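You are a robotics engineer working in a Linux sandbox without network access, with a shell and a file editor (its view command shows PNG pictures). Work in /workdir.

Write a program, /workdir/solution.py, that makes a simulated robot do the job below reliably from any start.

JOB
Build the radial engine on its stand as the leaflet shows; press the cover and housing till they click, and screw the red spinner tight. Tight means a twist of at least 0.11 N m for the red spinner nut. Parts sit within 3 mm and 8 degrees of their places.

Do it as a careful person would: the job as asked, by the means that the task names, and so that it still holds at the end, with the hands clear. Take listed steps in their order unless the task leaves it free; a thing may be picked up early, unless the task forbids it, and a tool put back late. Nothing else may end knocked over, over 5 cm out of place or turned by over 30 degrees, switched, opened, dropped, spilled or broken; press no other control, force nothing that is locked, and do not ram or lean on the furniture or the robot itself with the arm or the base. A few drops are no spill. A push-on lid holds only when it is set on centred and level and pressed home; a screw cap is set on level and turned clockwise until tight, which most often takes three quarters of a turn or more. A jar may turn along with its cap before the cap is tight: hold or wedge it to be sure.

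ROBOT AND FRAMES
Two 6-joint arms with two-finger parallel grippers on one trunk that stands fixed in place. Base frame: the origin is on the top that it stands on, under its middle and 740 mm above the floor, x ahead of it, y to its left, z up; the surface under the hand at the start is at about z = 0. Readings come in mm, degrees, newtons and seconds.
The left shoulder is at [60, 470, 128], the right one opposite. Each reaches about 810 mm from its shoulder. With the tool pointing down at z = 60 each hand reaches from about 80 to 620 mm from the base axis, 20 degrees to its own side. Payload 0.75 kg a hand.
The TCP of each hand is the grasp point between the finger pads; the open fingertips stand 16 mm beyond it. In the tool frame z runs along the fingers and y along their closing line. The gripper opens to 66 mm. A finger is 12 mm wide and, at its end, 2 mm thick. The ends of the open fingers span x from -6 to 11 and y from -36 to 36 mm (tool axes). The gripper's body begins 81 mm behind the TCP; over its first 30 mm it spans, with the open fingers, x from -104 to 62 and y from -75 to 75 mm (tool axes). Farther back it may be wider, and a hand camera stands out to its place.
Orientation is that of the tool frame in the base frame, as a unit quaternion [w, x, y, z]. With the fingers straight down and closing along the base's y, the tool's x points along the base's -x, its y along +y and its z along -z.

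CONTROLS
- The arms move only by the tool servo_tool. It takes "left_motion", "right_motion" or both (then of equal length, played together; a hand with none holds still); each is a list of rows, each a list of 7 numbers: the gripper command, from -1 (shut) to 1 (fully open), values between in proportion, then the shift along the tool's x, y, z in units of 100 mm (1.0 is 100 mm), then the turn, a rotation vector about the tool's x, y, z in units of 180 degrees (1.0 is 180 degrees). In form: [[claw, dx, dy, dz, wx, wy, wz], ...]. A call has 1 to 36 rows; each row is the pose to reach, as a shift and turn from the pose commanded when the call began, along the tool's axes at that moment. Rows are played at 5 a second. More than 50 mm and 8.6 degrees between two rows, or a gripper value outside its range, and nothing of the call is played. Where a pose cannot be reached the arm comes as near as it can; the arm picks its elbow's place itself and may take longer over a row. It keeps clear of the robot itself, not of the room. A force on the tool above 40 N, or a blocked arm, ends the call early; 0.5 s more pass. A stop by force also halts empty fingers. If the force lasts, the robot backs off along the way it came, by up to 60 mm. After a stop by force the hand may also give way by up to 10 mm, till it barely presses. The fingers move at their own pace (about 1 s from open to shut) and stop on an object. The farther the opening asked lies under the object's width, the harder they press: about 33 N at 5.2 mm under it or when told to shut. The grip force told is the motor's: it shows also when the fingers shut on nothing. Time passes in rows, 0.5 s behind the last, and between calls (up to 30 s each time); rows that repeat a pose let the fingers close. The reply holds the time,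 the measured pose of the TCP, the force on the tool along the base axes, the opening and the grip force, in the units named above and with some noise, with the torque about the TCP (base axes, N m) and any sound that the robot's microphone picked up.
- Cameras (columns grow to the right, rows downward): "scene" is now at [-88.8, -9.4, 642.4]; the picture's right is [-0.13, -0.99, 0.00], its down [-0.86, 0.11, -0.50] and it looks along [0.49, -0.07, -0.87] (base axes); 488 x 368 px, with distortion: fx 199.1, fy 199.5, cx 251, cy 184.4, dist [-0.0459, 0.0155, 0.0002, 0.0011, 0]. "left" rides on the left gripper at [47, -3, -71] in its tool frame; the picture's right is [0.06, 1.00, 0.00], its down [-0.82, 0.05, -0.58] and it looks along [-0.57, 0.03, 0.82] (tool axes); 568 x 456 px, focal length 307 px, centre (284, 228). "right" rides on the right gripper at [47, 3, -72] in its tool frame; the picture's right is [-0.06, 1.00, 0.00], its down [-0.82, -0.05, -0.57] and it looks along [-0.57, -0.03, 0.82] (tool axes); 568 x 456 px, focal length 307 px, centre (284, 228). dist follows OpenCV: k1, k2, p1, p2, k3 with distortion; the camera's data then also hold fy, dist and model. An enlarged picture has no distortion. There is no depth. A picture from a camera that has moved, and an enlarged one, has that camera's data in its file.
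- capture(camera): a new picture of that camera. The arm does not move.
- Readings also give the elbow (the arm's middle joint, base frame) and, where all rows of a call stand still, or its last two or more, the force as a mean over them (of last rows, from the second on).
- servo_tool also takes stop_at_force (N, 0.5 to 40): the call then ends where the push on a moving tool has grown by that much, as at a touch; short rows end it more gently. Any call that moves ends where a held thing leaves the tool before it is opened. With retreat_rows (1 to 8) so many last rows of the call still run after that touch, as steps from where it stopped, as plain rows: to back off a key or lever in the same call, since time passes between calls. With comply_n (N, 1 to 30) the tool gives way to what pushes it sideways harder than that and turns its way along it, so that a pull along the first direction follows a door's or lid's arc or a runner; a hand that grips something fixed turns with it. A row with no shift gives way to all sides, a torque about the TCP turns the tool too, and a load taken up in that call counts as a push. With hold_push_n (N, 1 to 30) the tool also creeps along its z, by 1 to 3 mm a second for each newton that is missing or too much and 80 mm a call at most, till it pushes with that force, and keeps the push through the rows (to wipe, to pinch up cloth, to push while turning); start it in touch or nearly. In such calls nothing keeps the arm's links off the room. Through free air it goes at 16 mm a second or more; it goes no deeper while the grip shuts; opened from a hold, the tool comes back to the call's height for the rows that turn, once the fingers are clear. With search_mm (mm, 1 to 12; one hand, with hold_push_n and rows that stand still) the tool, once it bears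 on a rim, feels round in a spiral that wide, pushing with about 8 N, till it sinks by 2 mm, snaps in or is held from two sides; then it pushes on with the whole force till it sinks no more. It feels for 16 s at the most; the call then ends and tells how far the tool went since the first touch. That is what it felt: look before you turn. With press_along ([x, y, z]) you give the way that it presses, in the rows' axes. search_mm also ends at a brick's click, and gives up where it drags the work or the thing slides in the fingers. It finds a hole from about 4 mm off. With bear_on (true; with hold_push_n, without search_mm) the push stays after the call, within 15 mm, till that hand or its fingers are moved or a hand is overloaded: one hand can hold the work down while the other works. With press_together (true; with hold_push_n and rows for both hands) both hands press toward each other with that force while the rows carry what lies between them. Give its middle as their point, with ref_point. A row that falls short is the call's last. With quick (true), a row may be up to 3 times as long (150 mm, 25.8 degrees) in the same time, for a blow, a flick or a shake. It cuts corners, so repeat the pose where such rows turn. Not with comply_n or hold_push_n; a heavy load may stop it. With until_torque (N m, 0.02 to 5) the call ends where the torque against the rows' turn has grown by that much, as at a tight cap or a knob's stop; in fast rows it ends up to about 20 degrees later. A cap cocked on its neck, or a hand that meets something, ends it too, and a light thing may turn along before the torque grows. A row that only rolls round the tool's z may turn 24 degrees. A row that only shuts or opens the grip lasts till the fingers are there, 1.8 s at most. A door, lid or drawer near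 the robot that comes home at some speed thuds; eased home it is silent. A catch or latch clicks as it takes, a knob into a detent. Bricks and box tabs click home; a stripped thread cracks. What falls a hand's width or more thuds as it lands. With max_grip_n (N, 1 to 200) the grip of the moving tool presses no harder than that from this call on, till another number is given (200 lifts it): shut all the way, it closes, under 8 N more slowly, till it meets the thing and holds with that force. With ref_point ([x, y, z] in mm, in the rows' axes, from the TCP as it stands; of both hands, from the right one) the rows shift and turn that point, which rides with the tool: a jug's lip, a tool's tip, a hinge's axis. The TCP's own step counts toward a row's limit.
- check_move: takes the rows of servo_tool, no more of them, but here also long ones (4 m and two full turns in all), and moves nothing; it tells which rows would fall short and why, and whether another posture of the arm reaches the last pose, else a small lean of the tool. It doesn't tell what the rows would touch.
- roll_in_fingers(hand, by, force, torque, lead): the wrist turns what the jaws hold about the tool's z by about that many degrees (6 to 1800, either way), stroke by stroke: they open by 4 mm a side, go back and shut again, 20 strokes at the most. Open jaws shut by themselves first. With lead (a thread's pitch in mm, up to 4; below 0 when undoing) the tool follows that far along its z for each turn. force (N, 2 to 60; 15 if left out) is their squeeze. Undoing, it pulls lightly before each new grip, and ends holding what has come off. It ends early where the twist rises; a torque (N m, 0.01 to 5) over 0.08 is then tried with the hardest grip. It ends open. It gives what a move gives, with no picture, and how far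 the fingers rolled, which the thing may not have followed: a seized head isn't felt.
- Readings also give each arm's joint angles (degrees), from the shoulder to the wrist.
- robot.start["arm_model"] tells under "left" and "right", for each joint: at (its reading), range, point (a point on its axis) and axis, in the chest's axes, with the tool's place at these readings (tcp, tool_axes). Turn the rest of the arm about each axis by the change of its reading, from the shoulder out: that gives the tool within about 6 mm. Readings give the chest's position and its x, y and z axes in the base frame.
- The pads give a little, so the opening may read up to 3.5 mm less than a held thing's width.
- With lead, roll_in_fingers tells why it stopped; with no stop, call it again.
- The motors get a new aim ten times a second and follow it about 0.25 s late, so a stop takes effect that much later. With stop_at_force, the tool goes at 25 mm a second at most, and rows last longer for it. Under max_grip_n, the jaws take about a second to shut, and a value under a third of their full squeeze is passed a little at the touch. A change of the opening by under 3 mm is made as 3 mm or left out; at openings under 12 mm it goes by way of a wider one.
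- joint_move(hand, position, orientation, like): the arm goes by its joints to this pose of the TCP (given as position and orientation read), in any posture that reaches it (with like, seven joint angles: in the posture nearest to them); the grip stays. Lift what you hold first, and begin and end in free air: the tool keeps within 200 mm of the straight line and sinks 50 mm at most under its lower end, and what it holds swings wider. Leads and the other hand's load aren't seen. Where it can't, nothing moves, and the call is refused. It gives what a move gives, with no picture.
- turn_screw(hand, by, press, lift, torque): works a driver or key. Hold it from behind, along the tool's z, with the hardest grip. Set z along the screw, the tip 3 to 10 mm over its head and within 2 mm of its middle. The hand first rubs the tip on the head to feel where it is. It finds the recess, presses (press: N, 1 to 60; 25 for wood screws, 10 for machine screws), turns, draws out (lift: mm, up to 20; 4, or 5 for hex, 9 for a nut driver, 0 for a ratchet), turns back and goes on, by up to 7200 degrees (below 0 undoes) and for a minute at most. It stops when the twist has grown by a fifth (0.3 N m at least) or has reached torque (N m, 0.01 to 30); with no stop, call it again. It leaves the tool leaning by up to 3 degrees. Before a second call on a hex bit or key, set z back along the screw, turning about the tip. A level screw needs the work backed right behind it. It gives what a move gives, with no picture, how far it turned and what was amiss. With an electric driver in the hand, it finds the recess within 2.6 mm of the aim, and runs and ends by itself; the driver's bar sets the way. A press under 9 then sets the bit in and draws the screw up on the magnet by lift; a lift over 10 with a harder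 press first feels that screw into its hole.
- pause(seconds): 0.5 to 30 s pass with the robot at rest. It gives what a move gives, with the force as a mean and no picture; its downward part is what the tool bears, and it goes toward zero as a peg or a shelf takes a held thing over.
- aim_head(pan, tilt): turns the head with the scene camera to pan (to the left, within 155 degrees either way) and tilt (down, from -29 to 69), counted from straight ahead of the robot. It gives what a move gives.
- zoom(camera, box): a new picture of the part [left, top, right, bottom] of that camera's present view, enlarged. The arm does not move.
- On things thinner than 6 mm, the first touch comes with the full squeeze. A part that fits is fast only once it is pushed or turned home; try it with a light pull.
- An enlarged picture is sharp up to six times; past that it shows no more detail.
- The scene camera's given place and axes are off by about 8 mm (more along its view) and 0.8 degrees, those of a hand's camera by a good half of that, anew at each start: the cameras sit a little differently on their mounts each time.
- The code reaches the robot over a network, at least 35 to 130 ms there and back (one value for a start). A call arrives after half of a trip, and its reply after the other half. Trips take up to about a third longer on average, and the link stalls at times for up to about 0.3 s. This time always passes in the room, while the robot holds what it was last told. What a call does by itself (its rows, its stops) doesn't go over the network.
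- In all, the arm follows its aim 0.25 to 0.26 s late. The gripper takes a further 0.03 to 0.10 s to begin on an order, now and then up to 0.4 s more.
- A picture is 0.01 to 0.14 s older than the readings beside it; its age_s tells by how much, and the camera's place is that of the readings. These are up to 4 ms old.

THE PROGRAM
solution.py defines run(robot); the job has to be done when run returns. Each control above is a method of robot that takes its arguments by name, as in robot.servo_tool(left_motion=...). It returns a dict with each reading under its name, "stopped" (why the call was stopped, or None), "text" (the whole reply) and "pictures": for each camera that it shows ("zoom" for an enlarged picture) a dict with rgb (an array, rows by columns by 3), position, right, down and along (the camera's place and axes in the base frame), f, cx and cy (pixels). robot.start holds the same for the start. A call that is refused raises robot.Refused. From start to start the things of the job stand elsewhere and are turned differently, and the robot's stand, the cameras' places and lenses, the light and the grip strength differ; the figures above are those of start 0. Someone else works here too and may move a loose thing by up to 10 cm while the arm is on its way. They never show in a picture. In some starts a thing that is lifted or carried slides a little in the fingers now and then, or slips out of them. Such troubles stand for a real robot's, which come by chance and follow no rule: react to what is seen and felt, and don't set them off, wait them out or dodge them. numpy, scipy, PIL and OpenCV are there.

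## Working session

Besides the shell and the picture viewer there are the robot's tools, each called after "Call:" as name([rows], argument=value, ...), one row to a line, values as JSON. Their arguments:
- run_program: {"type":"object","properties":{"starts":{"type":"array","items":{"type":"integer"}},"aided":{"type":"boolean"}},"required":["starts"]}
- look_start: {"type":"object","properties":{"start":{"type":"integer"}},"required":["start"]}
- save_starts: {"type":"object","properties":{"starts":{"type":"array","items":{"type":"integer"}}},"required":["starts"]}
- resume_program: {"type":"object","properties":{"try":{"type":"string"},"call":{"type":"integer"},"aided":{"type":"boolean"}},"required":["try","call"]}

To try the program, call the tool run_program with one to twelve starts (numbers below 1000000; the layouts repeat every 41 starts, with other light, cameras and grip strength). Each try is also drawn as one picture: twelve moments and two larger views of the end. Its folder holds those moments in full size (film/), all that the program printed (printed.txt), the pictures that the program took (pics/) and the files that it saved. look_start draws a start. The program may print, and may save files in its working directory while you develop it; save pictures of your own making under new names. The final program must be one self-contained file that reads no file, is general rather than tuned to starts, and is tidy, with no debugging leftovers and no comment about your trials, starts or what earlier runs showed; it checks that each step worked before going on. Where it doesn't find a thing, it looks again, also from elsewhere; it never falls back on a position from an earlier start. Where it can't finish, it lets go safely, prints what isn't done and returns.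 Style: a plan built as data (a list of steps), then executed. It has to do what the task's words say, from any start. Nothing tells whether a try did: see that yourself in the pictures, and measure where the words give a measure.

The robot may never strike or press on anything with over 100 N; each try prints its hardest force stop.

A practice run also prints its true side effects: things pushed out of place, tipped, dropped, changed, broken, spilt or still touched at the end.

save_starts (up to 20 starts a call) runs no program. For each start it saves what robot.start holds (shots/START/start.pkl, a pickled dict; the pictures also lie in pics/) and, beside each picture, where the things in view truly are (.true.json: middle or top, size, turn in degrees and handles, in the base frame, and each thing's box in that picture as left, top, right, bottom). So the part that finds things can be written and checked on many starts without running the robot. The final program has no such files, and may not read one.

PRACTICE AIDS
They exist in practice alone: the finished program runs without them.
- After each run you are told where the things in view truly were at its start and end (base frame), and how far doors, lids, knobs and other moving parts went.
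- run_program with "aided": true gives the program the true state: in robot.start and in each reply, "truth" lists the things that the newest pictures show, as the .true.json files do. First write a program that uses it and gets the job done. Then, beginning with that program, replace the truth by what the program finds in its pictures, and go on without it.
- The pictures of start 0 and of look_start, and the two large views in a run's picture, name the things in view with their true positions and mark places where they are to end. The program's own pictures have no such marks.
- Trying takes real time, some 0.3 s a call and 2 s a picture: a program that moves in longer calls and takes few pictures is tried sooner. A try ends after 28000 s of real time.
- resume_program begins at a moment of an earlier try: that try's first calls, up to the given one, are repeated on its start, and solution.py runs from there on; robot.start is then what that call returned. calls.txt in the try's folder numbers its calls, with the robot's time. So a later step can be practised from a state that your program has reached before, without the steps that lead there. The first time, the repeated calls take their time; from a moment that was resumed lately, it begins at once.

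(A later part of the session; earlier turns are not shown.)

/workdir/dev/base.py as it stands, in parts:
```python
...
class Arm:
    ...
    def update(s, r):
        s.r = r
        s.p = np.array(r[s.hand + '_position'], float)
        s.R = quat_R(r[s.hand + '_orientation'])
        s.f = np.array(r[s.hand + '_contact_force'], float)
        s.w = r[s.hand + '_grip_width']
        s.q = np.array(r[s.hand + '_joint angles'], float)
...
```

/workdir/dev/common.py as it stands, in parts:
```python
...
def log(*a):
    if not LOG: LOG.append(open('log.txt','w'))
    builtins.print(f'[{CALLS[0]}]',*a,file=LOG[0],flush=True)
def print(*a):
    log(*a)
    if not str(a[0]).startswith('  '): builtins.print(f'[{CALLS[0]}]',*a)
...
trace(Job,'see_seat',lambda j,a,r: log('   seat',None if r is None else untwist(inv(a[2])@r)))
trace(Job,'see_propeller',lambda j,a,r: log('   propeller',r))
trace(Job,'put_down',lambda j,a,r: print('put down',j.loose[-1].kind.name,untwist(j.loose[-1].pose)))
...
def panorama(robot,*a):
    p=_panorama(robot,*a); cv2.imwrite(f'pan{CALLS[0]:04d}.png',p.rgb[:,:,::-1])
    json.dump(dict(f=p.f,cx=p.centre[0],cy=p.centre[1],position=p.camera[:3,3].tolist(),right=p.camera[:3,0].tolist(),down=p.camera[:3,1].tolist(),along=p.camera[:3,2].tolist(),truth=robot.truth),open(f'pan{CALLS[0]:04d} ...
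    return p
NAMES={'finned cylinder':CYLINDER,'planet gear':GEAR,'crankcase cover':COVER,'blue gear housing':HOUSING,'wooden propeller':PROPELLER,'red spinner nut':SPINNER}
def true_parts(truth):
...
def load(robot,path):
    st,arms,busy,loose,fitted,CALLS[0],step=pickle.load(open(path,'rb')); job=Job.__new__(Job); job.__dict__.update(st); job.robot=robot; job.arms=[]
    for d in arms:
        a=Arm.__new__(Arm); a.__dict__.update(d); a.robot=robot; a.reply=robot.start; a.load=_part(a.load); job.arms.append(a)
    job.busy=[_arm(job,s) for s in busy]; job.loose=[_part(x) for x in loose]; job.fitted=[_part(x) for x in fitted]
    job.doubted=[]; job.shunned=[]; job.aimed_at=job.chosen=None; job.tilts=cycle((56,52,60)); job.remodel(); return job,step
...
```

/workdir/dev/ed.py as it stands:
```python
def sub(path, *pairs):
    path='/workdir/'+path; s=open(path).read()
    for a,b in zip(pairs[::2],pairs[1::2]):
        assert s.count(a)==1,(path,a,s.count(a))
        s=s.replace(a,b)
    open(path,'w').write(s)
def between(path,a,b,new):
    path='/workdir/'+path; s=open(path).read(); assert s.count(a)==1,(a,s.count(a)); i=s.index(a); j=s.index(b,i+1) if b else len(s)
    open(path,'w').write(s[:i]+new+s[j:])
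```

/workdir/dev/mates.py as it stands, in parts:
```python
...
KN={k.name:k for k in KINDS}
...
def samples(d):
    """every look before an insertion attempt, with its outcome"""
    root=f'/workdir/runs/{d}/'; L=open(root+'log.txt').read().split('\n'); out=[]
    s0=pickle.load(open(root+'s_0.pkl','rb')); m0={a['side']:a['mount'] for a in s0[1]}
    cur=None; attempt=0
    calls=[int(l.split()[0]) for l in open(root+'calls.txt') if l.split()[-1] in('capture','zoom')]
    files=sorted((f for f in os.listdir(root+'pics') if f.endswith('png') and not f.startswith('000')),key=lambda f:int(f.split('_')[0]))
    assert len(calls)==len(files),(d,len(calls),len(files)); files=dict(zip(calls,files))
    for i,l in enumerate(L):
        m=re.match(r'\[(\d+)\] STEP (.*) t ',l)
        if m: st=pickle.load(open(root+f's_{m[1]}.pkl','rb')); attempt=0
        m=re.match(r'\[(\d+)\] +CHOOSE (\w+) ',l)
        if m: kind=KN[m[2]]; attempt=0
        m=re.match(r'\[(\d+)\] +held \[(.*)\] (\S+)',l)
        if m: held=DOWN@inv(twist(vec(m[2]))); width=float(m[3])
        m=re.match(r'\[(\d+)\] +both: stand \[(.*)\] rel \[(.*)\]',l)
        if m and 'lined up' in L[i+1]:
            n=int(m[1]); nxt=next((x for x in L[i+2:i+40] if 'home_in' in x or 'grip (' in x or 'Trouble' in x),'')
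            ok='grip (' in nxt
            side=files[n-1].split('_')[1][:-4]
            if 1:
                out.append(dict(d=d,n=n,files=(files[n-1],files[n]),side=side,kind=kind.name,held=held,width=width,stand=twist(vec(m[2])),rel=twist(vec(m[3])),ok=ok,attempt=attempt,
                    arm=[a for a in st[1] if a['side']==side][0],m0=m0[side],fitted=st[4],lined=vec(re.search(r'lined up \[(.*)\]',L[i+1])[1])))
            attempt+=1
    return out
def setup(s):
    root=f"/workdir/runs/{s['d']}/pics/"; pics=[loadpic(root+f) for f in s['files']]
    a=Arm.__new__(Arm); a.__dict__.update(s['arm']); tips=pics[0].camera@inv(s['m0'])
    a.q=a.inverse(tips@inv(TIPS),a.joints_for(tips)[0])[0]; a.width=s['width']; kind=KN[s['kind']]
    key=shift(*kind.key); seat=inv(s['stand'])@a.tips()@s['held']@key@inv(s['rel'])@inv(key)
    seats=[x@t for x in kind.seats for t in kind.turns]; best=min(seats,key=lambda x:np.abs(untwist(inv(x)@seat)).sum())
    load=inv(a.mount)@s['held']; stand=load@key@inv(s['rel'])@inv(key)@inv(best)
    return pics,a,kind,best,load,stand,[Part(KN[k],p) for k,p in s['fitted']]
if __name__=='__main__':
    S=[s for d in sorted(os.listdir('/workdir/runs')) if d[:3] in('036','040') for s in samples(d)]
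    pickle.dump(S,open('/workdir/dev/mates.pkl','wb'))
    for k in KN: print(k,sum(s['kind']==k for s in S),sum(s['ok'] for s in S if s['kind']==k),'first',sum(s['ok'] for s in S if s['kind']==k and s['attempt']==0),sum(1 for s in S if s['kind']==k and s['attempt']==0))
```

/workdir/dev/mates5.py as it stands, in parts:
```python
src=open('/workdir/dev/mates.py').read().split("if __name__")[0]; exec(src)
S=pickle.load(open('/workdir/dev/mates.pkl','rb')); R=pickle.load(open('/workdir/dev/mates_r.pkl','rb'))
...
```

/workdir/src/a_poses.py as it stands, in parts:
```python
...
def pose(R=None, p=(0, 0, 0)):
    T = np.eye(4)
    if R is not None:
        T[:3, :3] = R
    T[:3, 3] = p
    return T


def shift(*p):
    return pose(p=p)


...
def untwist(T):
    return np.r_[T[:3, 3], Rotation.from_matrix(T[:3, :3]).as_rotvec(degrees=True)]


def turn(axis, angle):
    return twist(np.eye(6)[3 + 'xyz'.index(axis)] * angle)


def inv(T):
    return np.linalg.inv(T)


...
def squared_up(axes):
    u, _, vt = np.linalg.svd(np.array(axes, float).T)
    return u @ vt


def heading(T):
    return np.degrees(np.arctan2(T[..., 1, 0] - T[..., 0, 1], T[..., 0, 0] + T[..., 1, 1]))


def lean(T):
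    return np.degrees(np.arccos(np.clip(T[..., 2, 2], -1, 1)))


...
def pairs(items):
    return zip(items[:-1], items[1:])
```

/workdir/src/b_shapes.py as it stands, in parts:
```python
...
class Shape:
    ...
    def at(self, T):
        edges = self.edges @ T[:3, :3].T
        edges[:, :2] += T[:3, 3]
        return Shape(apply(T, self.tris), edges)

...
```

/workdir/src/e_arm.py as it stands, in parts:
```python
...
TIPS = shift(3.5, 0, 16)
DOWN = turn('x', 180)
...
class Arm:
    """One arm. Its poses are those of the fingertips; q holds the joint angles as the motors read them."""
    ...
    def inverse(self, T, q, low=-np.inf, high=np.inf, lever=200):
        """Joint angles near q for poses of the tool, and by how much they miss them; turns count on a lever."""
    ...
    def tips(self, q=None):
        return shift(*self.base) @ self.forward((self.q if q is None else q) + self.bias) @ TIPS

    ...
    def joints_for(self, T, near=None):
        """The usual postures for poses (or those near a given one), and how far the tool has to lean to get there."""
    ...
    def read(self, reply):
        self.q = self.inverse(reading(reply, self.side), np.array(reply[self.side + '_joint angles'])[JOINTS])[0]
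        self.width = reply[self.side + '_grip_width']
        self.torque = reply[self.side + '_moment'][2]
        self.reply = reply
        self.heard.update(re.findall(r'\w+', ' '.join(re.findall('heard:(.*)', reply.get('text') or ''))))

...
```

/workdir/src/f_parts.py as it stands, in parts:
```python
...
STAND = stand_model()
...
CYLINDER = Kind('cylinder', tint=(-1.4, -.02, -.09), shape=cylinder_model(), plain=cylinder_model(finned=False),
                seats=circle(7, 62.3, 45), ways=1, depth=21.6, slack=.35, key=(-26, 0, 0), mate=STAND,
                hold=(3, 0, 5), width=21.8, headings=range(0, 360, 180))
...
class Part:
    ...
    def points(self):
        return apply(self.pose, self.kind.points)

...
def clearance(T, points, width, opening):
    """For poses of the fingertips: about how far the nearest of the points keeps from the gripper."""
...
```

View /workdir/m.png

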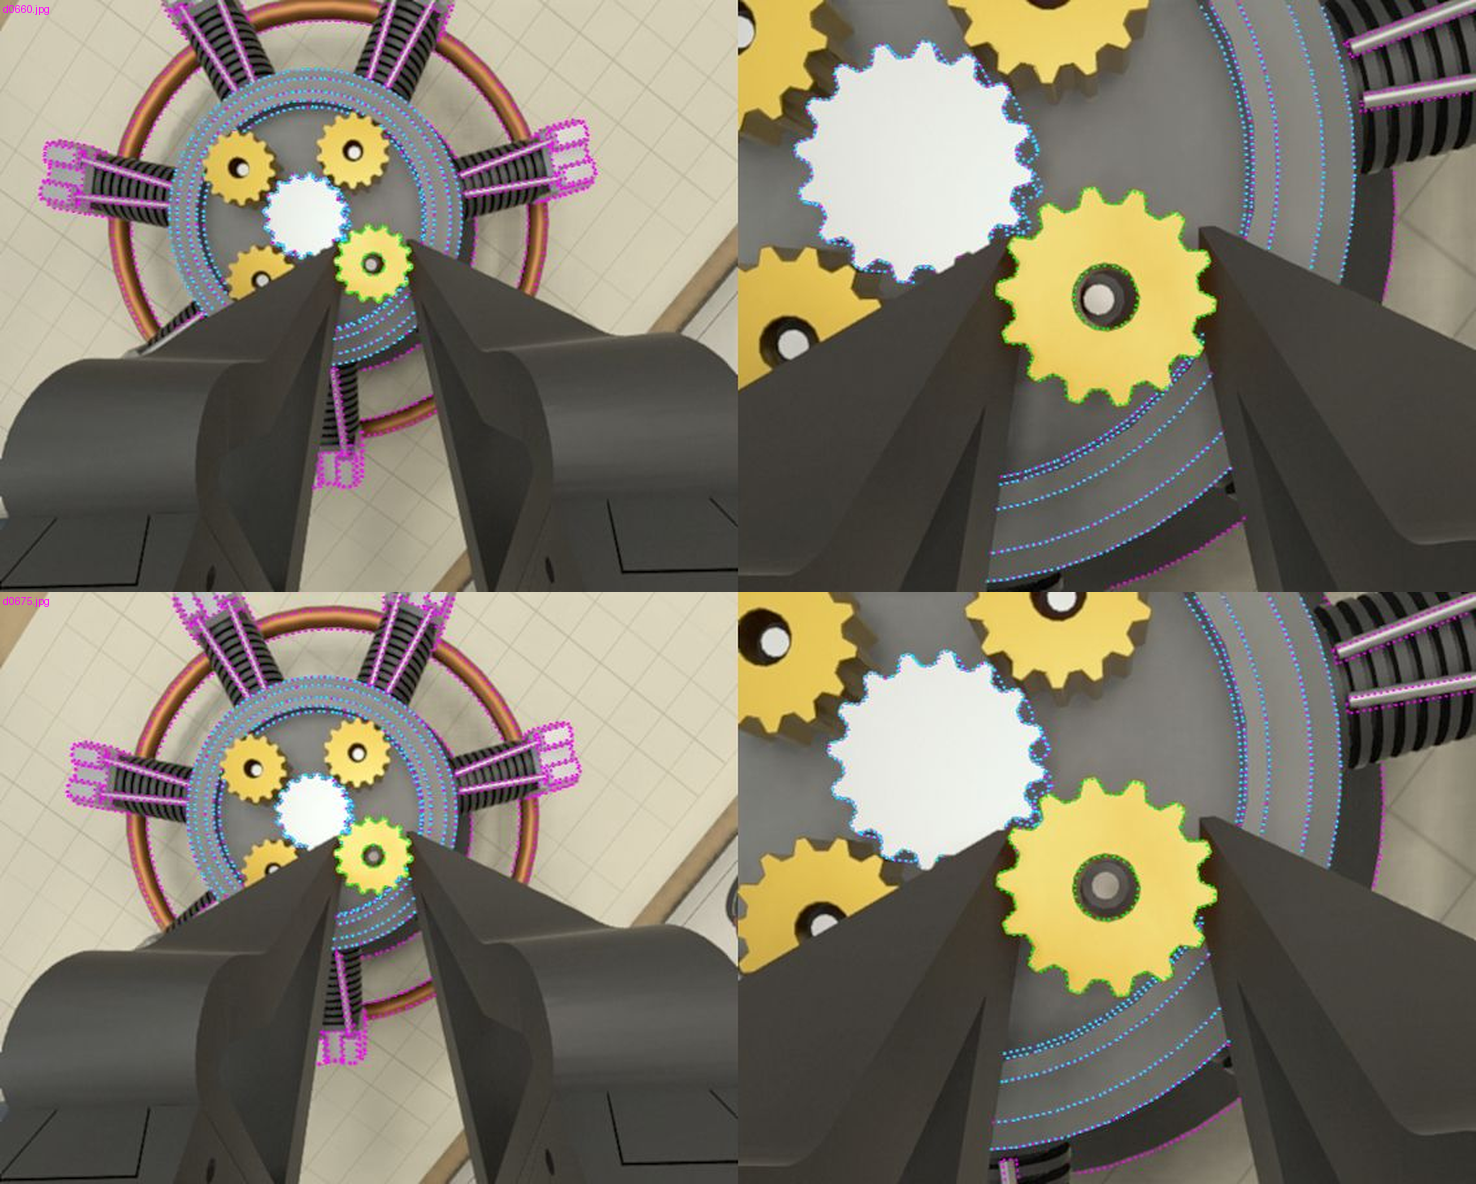

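```bash
cd /workdir && sed -i "s/if d\[:3\] in('036','040')/if d[:3] in('036','040','041')/" dev/mates.py && python3 - <<'EOF'
exec(open('/workdir/dev/ed.py').read())
sub('dev/mates.py',"'lined up' in L[i+1]:","'lined up' in L[i+1] and 'both: stand' in l:")
EOF
OMP_NUM_THREADS=1 python3 dev/mates.py; cat > dev/room.py <<'EOF'
src=open('/workdir/dev/mates.py').read().split("if __name__")[0]; exec(src)
S=pickle.load(open('/workdir/dev/mates.pkl','rb'))
def seat_of(s):
    root=f"/workdir/runs/{s['d']}/pics/"; j=json.load(open(root+s['files'][0].replace('png','json'))); cam=pose(squared_up([j['right'],j['down'],j['along']]),j['position'])
    a=Arm.__new__(Arm); a.__dict__.update(s['arm']); tips=cam@inv(s['m0']); a.q=a.inverse(tips@inv(TIPS),a.joints_for(tips)[0])[0]; kind=KN[s['kind']]
    key=shift(*kind.key); seat=inv(s['stand'])@a.tips()@s['held']@key@inv(s['rel'])@inv(key)
    return min((x@t for x in kind.seats for t in kind.turns),key=lambda x:np.abs(untwist(inv(x)@seat)).sum()),a
if __name__=='__main__':
  for kind in ('gear','cylinder','cover','housing','propeller'):
    rows=[]; k=KN[kind]
    for s in S:
        if s['kind']!=kind or s['attempt']>2: continue
        seat,a=seat_of(s); eng=sum((KN[n].plain.at(p) for n,p in s['fitted']),STAND); at=(seat@inv(s['held']))[None]
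        t=eng.tris; dense=np.concatenate([t.reshape(-1,3),t.mean(1),(t[:,0]+t[:,1])/2,(t[:,1]+t[:,2])/2,(t[:,0]+t[:,2])/2])
        rows.append((clearance(at,eng.points(),k.width,k.width+3)[0],clearance(at,dense,k.width,k.width)[0],lean(at@DOWN)[0],s['ok'],s['d'][-3:]+'@'+str(s['n'])))
    r=np.array([x[:4] for x in rows],float); print(kind)
    for c,bins in ((0,[-9,-1,0,1,2,3,5,99]),(1,[-9,-1,0,1,2,3,5,99]),(2,[0,8,14,22,28,35,99])):
        print('  ',c,' '.join(f'{a}:{int(r[(r[:,c]>=a)&(r[:,c]<b),3].sum())}/{((r[:,c]>=a)&(r[:,c]<b)).sum()}' for a,b in pairs(bins)))
    print([(round(float(x[0]),1),round(float(x[1]),1),x[3],x[4]) for x in rows if x[1]<1.])
EOF
OMP_NUM_THREADS=1 python3 dev/room.py
```

```text
cylinder 415 293 first 213 260
cover 45 37 first 32 36
gear 274 176 first 113 148
housing 102 67 first 24 36
propeller 41 37 first 32 36
spinner 37 35 first 34 36
gear
   0 -9:3/7 -1:8/14 0:16/20 1:21/28 2:44/73 3:62/75 5:0/0
   1 -9:3/9 -1:13/19 0:20/25 1:45/68 2:38/58 3:35/38 5:0/0
   2 0:18/21 8:67/79 14:42/72 22:26/41 28:1/4 35:0/0
[(0.7, 0.2, True, 't88@494'), (0.9, 0.9, True, 't88@526'), (0.8, 0.8, True, 't88@532'), (0.8, 0.8, True, 't88@538'), (-0.3, -0.4, True, 't89@584'), (0.9, 0.8, True, 't89@618'), (0.9, 0.0, True, 't91@431'), (1.6, 0.7, True, 't92@396'), (0.7, -0.1, True, 't92@516'), (-0.3, -0.5, True, 't93@438'), (-0.7, -0.6, True, 't94@519'), (-1.0, -0.7, True, 't94@525'), (1.4, 0.6, True, 't95@467'), (1.3, 0.6, True, 't95@473'), (-1.0, -0.8, True, 't95@503'), (-1.0, -0.8, True, 't95@509'), (-0.6, -0.6, False, '125@610'), (-0.4, -0.4, True, '125@618'), (1.2, 0.3, True, '125@660'), (1.1, -0.1, True, '126@443'), (0.4, 0.5, False, '127@476'), (0.6, 0.6, True, '127@484'), (0.8, 0.7, True, '132@489'), (0.4, -1.7, True, '137@460'), (-0.8, -2.6, False, '138@514'),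 (-0.5, -2.3, True, '138@522'), (-0.1, -2.1, False, '140@951'), (-0.2, -2.2, False, '140@959'), (-1.0, -2.6, True, '140@969'), (1.8, 0.2, True, '142@442'), (0.1, 0.5, True, '139@501'), (2.2, 0.8, True, '140@475'), (2.0, 0.7, False, '167@441'), (1.8, 0.8, True, '167@449'), (0.7, 0.2, True, '167@489'), (-0.5, -0.1, False, '171@524'), (-0.5, -0.1, False, '171@532'), (-0.5, -0.1, True, '171@540'), (0.9, 1.0, False, '174@603'), (0.3, 0.3, False, '174@611'), (0.5, 0.6, True, '174@619'), (-1.6, -1.5, False, '174@654'), (-1.6, -1.5, False, '174@665'), (-1.5, -1.5, False, '174@675'), (1.1, -0.6, True, '175@452'), (1.5, -0.1, False, '176@474'), (1.3, -0.1, False, '176@482'), (1.2, -0.1, True, '176@492'), (-1.2, -0.9, False, '177@503'), (-1.2, -0.9, True, '177@511'), (1.4, 0.9, True, '182@441'), (0.6, 0.5, False, '182@479'), (1.3, 1.0, True, '182@487')]
cylinder
   0 -9:1/2 -1:3/7 0:15/23 1:30/57 2:67/89 3:30/35 5:127/141
   1 -9:7/13 -1:22/41 0:35/51 1:22/38 2:30/35 3:30/35 5:127/141
   2 0:129/142 8:28/34 14:107/168 22:9/10 28:0/0 35:0/0
[(2.3, 0.8, True, 't18@322'), (1.4, -0.1, True, 't18@431'), (1.4, -0.1, True, 't18@439'), (1.7, 0.2, True, 't83@172'), (0.9, -0.6, True, 't86@170'), (0.7, -0.8, True, 't86@182'), (1.2, -0.3, True, 't86@192'), (1.0, 0.8, True, 't87@205'), (0.9, 0.7, True, 't87@215'), (1.0, 0.7, True, 't87@225'), (-1.5, -2.6, True, 't87@259'), (2.5, 1.0, True, 't87@298'), (0.5, -0.8, True, 't88@219'), (0.4, -0.8, True, 't88@231'), (1.8, 0.2, True, 't88@300'), (1.6, 0.1, True, 't88@306'), (1.6, 0.1, True, 't88@316'), (2.4, 0.9, True, 't91@196'), (2.3, 0.8, True, 't91@206'), (2.2, 0.7, True, 't91@216'), (2.4, 0.9, True, 't91@264'), (2.2, 0.7, True, 't91@276'), (-0.6, -2.0, True, 't91@344'), (1.1, -0.4, True, 't92@204'), (1.8, 0.3, True, 't92@283'), (1.1, -0.5, False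, 't94@232'), (0.9, -0.6, False, 't94@244'), (1.3, -0.2, False, 't94@252'), (0.2, -1.3, True, 't94@341'), (0.2, -1.2, True, 't94@349'), (0.2, -1.3, True, 't94@359'), (2.4, 0.9, True, 't95@278'), (2.0, 0.5, True, 't95@318'), (1.9, 0.4, True, 't95@324'), (1.4, -0.0, True, 't96@174'), (-1.8, -1.8, False, '123@287'), (-0.2, -0.3, True, '123@301'), (2.3, 0.7, True, '123@335'), (1.9, 0.3, False, '124@161'), (1.9, 0.3, False, '124@171'), (0.9, -0.6, True, '126@205'), (1.0, -0.4, True, '127@198'), (0.0, -1.5, False, '131@234'), (-0.1, -1.6, False, '131@242'), (-0.2, -1.6, False, '131@250'), (2.2, 0.7, True, '131@296'), (1.6, 0.1, True, '132@259'), (1.6, 0.1, True, '132@295'), (2.1, 0.6, True, '137@165'), (1.9, 0.4, True, '137@202'), (2.5, 0.9, True, '138@133'), (1.9, 0.4, False, '138@212'), (1.6, 0.2, True, '138@224'), (1.9, 0.4, False, '139@218'), (1.8, 0.3, False, '139@230'), (1.7, 0.2, False, '139@246'), (0.6, -0.9, False, '139@320'), (0.5, -1.0, False, '139@328'), (0.5, -1.0, True, '139@338'), (2.1, 0.6, True, '140@249'), (1.4, -0.1, False, '140@290'), (1.2, -0.2, False, '140@304'), (1.1, -0.2, False, '140@312'), (1.4, -0.1, False, '140@446'), (1.2, -0.2, False, '140@458'), (1.2, -0.3, False, '140@466'), (2.4, 1.0, True, '142@159'), (-0.2, -1.7, True, '139@204'), (0.5, -1.0, True, '139@247'), (1.9, 0.6, True, '139@294'), (1.8, 0.3, False, '140@320'), (2.2, 0.7, True, '140@328'), (2.4, 0.7, False, '166@202'), (2.5, 0.9, True, '166@214'), (2.3, 0.7, False, '166@250'), (1.8, 0.3, False, '166@260'), (1.3, -0.1, True, '166@270'), (1.1, -0.4, True, '167@216'), (0.9, -0.7, False, '169@230'), (0.9, -0.6, False, '169@240'), (0.7, -0.8, True, '169@250'), (1.4, -0.1, False, '170@292'), (1.4, -0.2, False, '170@304'), (1.2, -0.3, False, '170@314'), (1.8, 0.3, False, '171@207'), (1.8, 0.3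, False, '171@219'), (1.8, 0.2, False, '171@229'), (1.0, -0.3, False, '171@331'), (0.8, -0.5, True, '171@339'), (0.9, -0.7, False, '174@232'), (0.5, -0.9, True, '174@242'), (1.8, 0.5, True, '174@294'), (-0.1, -1.5, False, '174@322'), (-0.9, -2.3, False, '174@334'), (1.2, 0.1, True, '174@459'), (2.0, 0.5, True, '175@240'), (1.3, -0.3, False, '176@209'), (1.5, -0.0, True, '176@217'), (1.2, -0.3, True, '176@249'), (1.7, 0.2, False, '176@281'), (1.7, 0.2, False, '176@291'), (1.6, 0.1, False, '176@301'), (1.3, -0.2, True, '177@269'), (2.2, 0.7, True, '182@193'), (1.2, -0.3, True, '182@288')]
cover
   0 -9:0/0 -1:0/0 0:0/0 1:0/0 2:0/0 3:0/0 5:34/42
   1 -9:0/0 -1:0/0 0:0/0 1:0/0 2:0/0 3:3/3 5:31/39
   2 0:0/0 8:35/43 14:0/0 22:0/0 28:0/0 35:0/0
[]
housing
   0 -9:0/0 -1:0/0 0:0/0 1:0/0 2:0/0 3:0/0 5:0/0
   1 -9:0/0 -1:0/0 0:0/0 1:0/0 2:0/0 3:0/0 5:0/0
   2 0:0/0 8:39/62 14:3/4 22:0/0 28:0/0 35:0/0
[]
propeller
   0 -9:0/0 -1:0/0 0:0/0 1:6/6 2:14/16 3:10/12 5:7/7
   1 -9:0/0 -1:0/0 0:1/1 1:7/7 2:12/14 3:11/13 5:6/6
   2 0:0/0 8:7/7 14:29/33 22:0/0 28:1/1 35:0/0
[(1.3, 0.2, True, '182@592')]
```

```bash
cd /workdir && cat > dev/cyl.py <<'EOF'
src=open('/workdir/dev/room.py').read().split("if __name__=='__main__':\n  for")[0]; exec(src)
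for s in S:
    if s['kind']!='cylinder' or s['d'][:3]!='041': continue
    seat,a=seat_of(s); L=[l for l in open(f"/workdir/runs/{s['d']}/log.txt").read().split('\n')]
    i=next(i for i,l in enumerate(L) if l.startswith(f"[{s['n']}]") and 'both: stand' in l)
    z=float(L[i+2].split()[-1]); shares=[l.split()[-1] for l in L[i-6:i] if l.startswith(f"[{s['n']}]") and 'see_' in l]
    h=untwist(inv(s['held'])@DOWN); at=seat@inv(s['held'])
    k=CYLINDER; asd=turn('z',137*s['attempt'])[:2,0]*.9*k.slack*np.sqrt(max(s['attempt']-1,0))
    if lean(at@DOWN)>13 or not s['ok']: print(s['d'][-3:],s['n'],s['side'][0],'seat',int(heading(seat)),'try',s['attempt'],'OK ' if s['ok'] else '-- ','tool z',at[:3,2].round(1),'aside',asd.round(1),'lined',s['lined'][[0,1,3,4,5]].round(1),'z %.1f'%(z-s['stand'][2,3]),'sz %.1f'%s['stand'][2,3],'/'.join(shares))
EOF
OMP_NUM_THREADS=1 python3 dev/cyl.py
```

```text
139 159 l seat -154 try 0 --  tool z [-0. -0. -1.] aside [0. 0.] lined [ 0.2  0.5  0.7  0.3 -0.1] z 68.3 sz -0.7 0.60/0.47/0.45/0.50
139 204 l seat -51 try 0 OK  tool z [ 0.2 -0.3 -0.9] aside [0. 0.] lined [ 0.2  0.3  0.2 -0.3  0. ] z 62.5 sz 0.0 0.55/0.53/0.52
139 247 l seat -102 try 0 OK  tool z [-0.1 -0.3 -0.9] aside [0. 0.] lined [ 0.3  0.1  0.1 -0.1 -0.1] z 63.2 sz -0.4 0.55/0.48/0.48/0.56
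139 286 l seat 0 try 0 --  tool z [ 0.3 -0.  -1. ] aside [0. 0.] lined [ 0.2 -0.6 -0.6 -0.4 -0. ] z 67.4 sz -3.1 0.68/0.61/0.53
139 294 l seat 0 try 1 OK  tool z [ 0.4  0.  -0.9] aside [-0.  0.] lined [ 0.2 -0.1 -0.3 -0.4 -0.4] z 61.9 sz -1.0 0.68/0.64/0.57
140 158 l seat -154 try 0 --  tool z [-0.2 -0.1 -1. ] aside [0. 0.] lined [ 0.1  0.6  0.4 -0.2  0. ] z 65.7 sz -0.1 0.63/0.49/0.49/0.56
140 205 l seat 102 try 0 OK  tool z [ 0.1 -0.3 -1. ] aside [0. 0.] lined [-0.3 -0.2 -0.3  0.5 -0.4] z 63.0 sz -0.7 0.76/0.64/0.68
140 278 l seat -51 try 0 --  tool z [ 0.2 -0.2 -0.9] aside [0. 0.] lined [ 0.4 -0.1  0.3 -0.3 -0.2] z 65.8 sz -0.0 0.65/0.61/0.58
140 288 l seat -51 try 1 OK  tool z [ 0.2 -0.3 -0.9] aside [-0.  0.] lined [ 0.3  0.1  0.2 -0.1 -0.1] z 63.5 sz 0.2 0.64/0.64/0.60
140 320 l seat -102 try 0 --  tool z [-0.1 -0.3 -1. ] aside [0. 0.] lined [-0.   0.2  0.4 -0.4 -0. ] z 65.4 sz 0.2 0.66/0.61/0.65
140 328 l seat -102 try 1 OK  tool z [-0.1 -0.3 -0.9] aside [-0.  0.] lined [-0.   0.4  0.5 -0.3 -0.1] z 59.9 sz -0.1 0.68/0.55/0.60
166 202 l seat -102 try 0 --  tool z [-0.  -0.2 -1. ] aside [0. 0.] lined [ 0.5  0.6  0.5 -0.3 -0.2] z 65.1 sz 0.4 0.58/0.56/0.57
166 250 l seat -51 try 0 --  tool z [ 0.2 -0.2 -1. ] aside [0. 0.] lined [ 0.6 -0.1 -0.2 -0.6  0. ] z 63.9 sz 1.2 0.53/0.63/0.68
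166 260 l seat -51 try 1 --  tool z [ 0.2 -0.2 -0.9] aside [-0.  0.] lined [ 0.2 -0.2  0.1 -0.5 -0.2] z 63.6 sz 1.4 0.50/0.60/0.66
166 270 l seat -51 try 2 OK  tool z [ 0.2 -0.3 -0.9] aside [ 0.  -0.3] lined [ 0.4  0.  -0.1 -0.2  0. ] z 63.6 sz 0.8 0.51/0.65/0.70
167 133 l seat 102 try 0 --  tool z [ 0. -0. -1.] aside [0. 0.] lined [-0.8 -0.1  0.   0.6 -0.2] z 65.1 sz 0.5 0.71/0.77/0.74
167 216 l seat -51 try 0 OK  tool z [ 0.2 -0.3 -0.9] aside [0. 0.] lined [ 0.2  0.2  0.2 -0.4  0.1] z 61.3 sz 0.6 0.61/0.77/0.77
167 258 l seat -102 try 0 OK  tool z [-0.1 -0.3 -0.9] aside [0. 0.] lined [ 0.6  0.4  0.5 -0.1 -0.2] z 60.6 sz 0.2 0.67/0.73/0.82
167 290 l seat 0 try 0 OK  tool z [ 0.3  0.  -0.9] aside [0. 0.] lined [ 0.5 -0.4 -0.1 -0.4 -0. ] z 60.8 sz 0.4 0.64/0.72/0.71
169 156 l seat -154 try 0 --  tool z [ 0.  0. -1.] aside [0. 0.] lined [ 0.1  0.4  0.5 -0.  -0. ] z 65.3 sz 0.3 0.68/0.65/0.71
169 196 l seat -102 try 0 OK  tool z [-0.1 -0.3 -0.9] aside [0. 0.] lined [ 0.3  0.4  0.4 -0.2 -0.2] z 61.2 sz 0.9 0.67/0.57/0.63
169 230 l seat -51 try 0 --  tool z [ 0.2 -0.3 -0.9] aside [0. 0.] lined [ 0.4 -0.4 -0.1 -0.2  0.1] z 64.1 sz 1.1 0.65/0.63/0.66
169 240 l seat -51 try 1 --  tool z [ 0.2 -0.2 -0.9] aside [-0.  0.] lined [ 0.2  0.1 -0.3 -0.5 -0.1] z 64.3 sz 1.2 0.66/0.61/0.64
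169 250 l seat -51 try 2 OK  tool z [ 0.2 -0.2 -0.9] aside [ 0.  -0.3] lined [ 0.5 -0.4 -0.1 -0.5  0. ] z 61.9 sz 0.9 0.64/0.68/0.74
169 314 l seat 0 try 0 OK  tool z [ 0.3  0.  -0.9] aside [0. 0.] lined [ 0.2 -0.3  0.  -0.3 -0.2] z 61.5 sz 0.8 0.64/0.76/0.76
170 165 l seat 154 try 0 OK  tool z [-0.2 -0.2 -1. ] aside [0. 0.] lined [-0.4  0.4  0.   0.2  0. ] z 61.8 sz 1.0 0.65/0.64/0.72
170 202 l seat -51 try 0 --  tool z [ 0.2 -0.2 -1. ] aside [0. 0.] lined [ 0.6 -0.  -0.  -0.4  0. ] z 64.6 sz 0.4 0.51/0.74/0.74
170 212 l seat -51 try 1 --  tool z [ 0.2 -0.2 -1. ] aside [-0.  0.] lined [ 0.2 -0.2  0.1 -0.2 -0.1] z 65.5 sz 0.4 0.54/0.76/0.76
170 224 l seat -51 try 2 --  tool z [ 0.2 -0.2 -1. ] aside [ 0.  -0.3] lined [ 0.2  0.2 -0.2 -0.3  0.1] z 65.1 sz 0.5 0.54/0.74/0.74
170 238 l seat -51 try 3 --  tool z [ 0.2 -0.2 -0.9] aside [0.3 0.3] lined [ 0.6 -0.2  0.1 -0.5  0. ] z 64.7 sz 0.9 0.53/0.74/0.75
170 246 l seat -51 try 4 --  tool z [ 0.2 -0.2 -0.9] aside [-0.5 -0.1] lined [ 0.7  0.1 -0.  -0.2 -0.3] z 64.7 sz 0.7 0.52/0.64/0.65
170 260 l seat -51 try 5 OK  tool z [ 0.2 -0.2 -0.9] aside [ 0.5 -0.4] lined [ 0.2 -0.1 -0.  -0.3 -0. ] z 64.0 sz 0.8 0.53/0.65/0.66
170 292 l seat -102 try 0 --  tool z [-0.1 -0.3 -1. ] aside [0. 0.] lined [-0.   0.3  0.4  0.1 -0.2] z 64.8 sz 0.6 0.60/0.57/0.65
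170 304 l seat -102 try 1 --  tool z [-0.1 -0.3 -1. ] aside [-0.  0.] lined [ 0.4  0.3  0.4 -0.3  0.1] z 64.1 sz 1.2 0.59/0.62/0.71
170 314 l seat -102 try 2 --  tool z [-0.1 -0.3 -1. ] aside [ 0.  -0.3] lined [ 0.4  0.1  0.6 -0.2  0.2] z 64.6 sz 1.0 0.60/0.62/0.69
170 324 l seat -102 try 3 --  tool z [-0.1 -0.3 -1. ] aside [0.3 0.3] lined [ 0.4  0.2  0.4 -0.2 -0.1] z 64.6 sz 1.1 0.59/0.60/0.67
170 334 l seat -102 try 4 --  tool z [-0.1 -0.3 -1. ] aside [-0.5 -0.1] lined [ 0.3 -0.1  0.2 -0.   0. ] z 64.7 sz 0.8 0.61/0.61/0.67
170 346 l seat -102 try 5 --  tool z [-0.1 -0.3 -0.9] aside [ 0.5 -0.4] lined [ 0.3  0.4  0.4 -0.4 -0. ] z 64.5 sz 1.0 0.60/0.63/0.72
170 354 l seat -102 try 6 --  tool z [-0.1 -0.3 -0.9] aside [-0.1  0.7] lined [0.5 0.4 0.3 0.1 0.1] z 64.4 sz 0.8 0.60/0.62/0.74
170 368 l seat -102 try 7 OK  tool z [-0.1 -0.3 -0.9] aside [-0.4 -0.7] lined [ 0.6  0.2  0.2 -0.2 -0.2] z 61.2 sz 2.1 0.61/0.45/0.45/0.47
170 407 l seat 0 try 0 --  tool z [ 0.3 -0.  -0.9] aside [0. 0.] lined [ 0.3 -0.2 -0.2 -0.1  0. ] z 65.3 sz 1.8 0.55/0.57/0.56
170 415 l seat 0 try 1 --  tool z [ 0.3 -0.  -1. ] aside [-0.  0.] lined [ 0.  -0.5 -0.4 -0.3  0.1] z 63.9 sz 2.0 0.52/0.58/0.59
170 423 l seat 0 try 2 OK  tool z [ 0.3 -0.  -0.9] aside [ 0.  -0.3] lined [-0.  -0.  -0.4 -0.2 -0. ] z 64.0 sz 1.2 0.51/0.61/0.65
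171 96 l seat 154 try 0 --  tool z [ 0.  0. -1.] aside [0. 0.] lined [-0.1  0.4  0.3  0.5 -0.5] z 65.3 sz 0.2 0.65/0.77/0.77
171 169 l seat -154 try 0 --  tool z [-0.  0. -1.] aside [0. 0.] lined [-0.   0.1  0.3 -0.1 -0. ] z 65.0 sz 0.2 0.68/0.65/0.73
171 207 l seat -51 try 0 --  tool z [ 0.2 -0.2 -1. ] aside [0. 0.] lined [ 0.5 -0.3  0.2 -0.2  0.1] z 65.2 sz 0.6 0.57/0.66/0.67
171 219 l seat -51 try 1 --  tool z [ 0.2 -0.2 -1. ] aside [-0.  0.] lined [ 0.5 -0.3 -0.1 -0.7 -0. ] z 65.3 sz 0.5 0.57/0.65/0.64
171 229 l seat -51 try 2 --  tool z [ 0.2 -0.2 -1. ] aside [ 0.  -0.3] lined [ 0.7 -0.1  0.  -0.5  0.2] z 64.8 sz 0.7 0.59/0.63/0.62
171 239 l seat -51 try 3 --  tool z [ 0.2 -0.2 -0.9] aside [0.3 0.3] lined [ 0.7  0.1 -0.2 -0.6  0. ] z 65.4 sz 0.6 0.58/0.71/0.70
171 247 l seat -51 try 4 --  tool z [ 0.2 -0.2 -0.9] aside [-0.5 -0.1] lined [ 0.3 -0.4  0.1 -0.4 -0. ] z 65.1 sz 0.5 0.58/0.70/0.70
171 259 l seat -51 try 5 OK  tool z [ 0.2 -0.3 -0.9] aside [ 0.5 -0.4] lined [ 0.3  0.1  0.1 -0.6 -0.1] z 63.5 sz 0.7 0.57/0.69/0.68
171 295 l seat 0 try 0 OK  tool z [ 0.3  0.  -0.9] aside [0. 0.] lined [ 0.4 -0.3 -0.3 -0.1 -0. ] z 62.9 sz 1.0 0.63/0.61/0.64
171 331 l seat -102 try 0 --  tool z [ 0.  -0.3 -1. ] aside [0. 0.] lined [ 0.2  0.2  0.1 -0.6 -0.2] z 64.2 sz 1.3 0.62/0.53/0.61
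171 339 l seat -102 try 1 OK  tool z [-0.  -0.3 -1. ] aside [-0.  0.] lined [ 0.6  0.5  0.3 -0.4 -0. ] z 61.0 sz 0.8 0.59/0.50/0.50/0.62
174 154 l seat -154 try 0 --  tool z [ 0.  0. -1.] aside [0. 0.] lined [-0.4  0.3  0.6 -0.1  0. ] z 65.5 sz 0.2 0.62/0.67/0.71
174 232 l seat 0 try 0 --  tool z [ 0.3  0.  -1. ] aside [0. 0.] lined [ 0.  -0.3 -0.1 -0.2 -0. ] z 64.9 sz 0.6 0.51/0.74/0.76
174 242 l seat 0 try 1 OK  tool z [ 0.3  0.  -1. ] aside [-0.  0.] lined [ 0.3 -0.5 -0.5 -0.2  0.2] z 61.3 sz 0.6 0.52/0.75/0.76
174 294 l seat -51 try 0 OK  tool z [ 0.3 -0.2 -0.9] aside [0. 0.] lined [ 0.4 -0.2 -0.1 -0.2  0.3] z 63.5 sz 0.3 0.48/0.60/0.60
174 322 l seat -102 try 0 --  tool z [-0.  -0.2 -1. ] aside [0. 0.] lined [ 0.2  0.6 -0.1 -0.5 -0.1] z 64.0 sz 0.6 0.54/0.67/0.76
174 334 l seat -102 try 1 --  tool z [-0.  -0.3 -1. ] aside [-0.  0.] lined [ 0.2  0.   0.5 -0.4  0.1] z 63.6 sz 1.3 0.54/0.56/0.61
174 459 r seat 0 try 0 OK  tool z [ 0.3  0.1 -0.9] aside [0. 0.] lined [ 0.2  0.4  0.2 -0.5  0.2] z 61.9 sz 0.8 0.61/0.76/0.76
175 204 l seat 0 try 0 OK  tool z [ 0.3  0.  -0.9] aside [0. 0.] lined [ 0.4 -0.4 -0.4 -0.2 -0.1] z 61.9 sz 0.5 0.61/0.78/0.77
175 240 l seat -51 try 0 OK  tool z [ 0.2 -0.3 -0.9] aside [0. 0.] lined [ 0.6  0.1  0.  -0.6 -0.1] z 60.4 sz 0.5 0.62/0.81/0.80
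175 274 l seat -102 try 0 OK  tool z [-0.1 -0.3 -1. ] aside [0. 0.] lined [ 0.1 -0.   0.2 -0.2  0.3] z 63.0 sz -0.7 0.76/0.79/0.79
176 209 l seat -51 try 0 --  tool z [ 0.2 -0.2 -1. ] aside [0. 0.] lined [ 0.2 -0.3 -0.1 -0.3  0.1] z 65.2 sz 0.5 0.67/0.77/0.77
176 217 l seat -51 try 1 OK  tool z [ 0.2 -0.3 -0.9] aside [-0.  0.] lined [ 0.3 -0.2  0.  -0.3 -0.1] z 62.5 sz 0.5 0.68/0.71/0.72
176 249 l seat -102 try 0 OK  tool z [-0.1 -0.3 -0.9] aside [0. 0.] lined [ 0.4  0.6  0.2 -0.4 -0. ] z 61.4 sz 0.9 0.73/0.70/0.71
176 281 l seat 0 try 0 --  tool z [ 0.3 -0.  -0.9] aside [0. 0.] lined [ 0.  -0.5  0.1 -0.2 -0.3] z 65.5 sz 0.4 0.69/0.76/0.73
176 291 l seat 0 try 1 --  tool z [ 0.3 -0.  -0.9] aside [-0.  0.] lined [ 0.2 -0.6 -0.1 -0.2  0.1] z 63.6 sz 3.2 0.69/0.59/0.54
176 301 l seat 0 try 2 --  tool z [ 0.3 -0.  -0.9] aside [ 0.  -0.3] lined [-0.  -0.3 -0.1 -0.1  0. ] z 65.5 sz 0.6 0.69/0.64/0.65
176 311 l seat 0 try 3 --  tool z [ 0.3 -0.  -0.9] aside [0.3 0.3] lined [ 0.4 -0.2 -0.4 -0.  -0.2] z 66.3 sz 0.6 0.68/0.73/0.71
176 321 l seat 0 try 4 OK  tool z [ 0.3 -0.  -0.9] aside [-0.5 -0.1] lined [ 0.1  0.1 -0.4 -0.2  0. ] z 63.0 sz 0.2 0.71/0.73/0.71
177 127 l seat 51 try 0 --  tool z [-0.  0. -1.] aside [0. 0.] lined [-0.2 -0.5 -0.5  0.4  0.2] z 65.9 sz 1.0 0.68/0.75/0.74
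177 269 l seat 0 try 0 OK  tool z [ 0.3 -0.  -0.9] aside [0. 0.] lined [-0.  -0.3 -0.5 -0.2 -0. ] z 61.7 sz 0.5 0.63/0.76/0.77
177 307 l seat -51 try 0 --  tool z [ 0.2 -0.2 -0.9] aside [0. 0.] lined [ 0.6  0.2 -0.2 -0.6 -0. ] z 65.5 sz 0.4 0.60/0.71/0.78
177 321 l seat -51 try 1 OK  tool z [ 0.2 -0.2 -0.9] aside [-0.  0.] lined [ 0.2  0.2 -0.1 -0.3  0.2] z 60.9 sz 0.9 0.58/0.70/0.71
182 193 l seat -51 try 0 OK  tool z [ 0.2 -0.2 -0.9] aside [0. 0.] lined [ 0.2 -0.1  0.  -0.2  0.2] z 61.8 sz 0.5 0.65/0.80/0.80
182 226 l seat -102 try 0 OK  tool z [-0.1 -0.3 -1. ] aside [0. 0.] lined [ 0.2  0.3  0.2 -0.2 -0.1] z 62.5 sz -0.1 0.76/0.83/0.83
182 288 l seat 0 try 0 OK  tool z [ 0.3 -0.  -0.9] aside [0. 0.] lined [-0.2 -0.4 -0.3 -0.2 -0.1] z 61.9 sz 0.6 0.65/0.69/0.77
```

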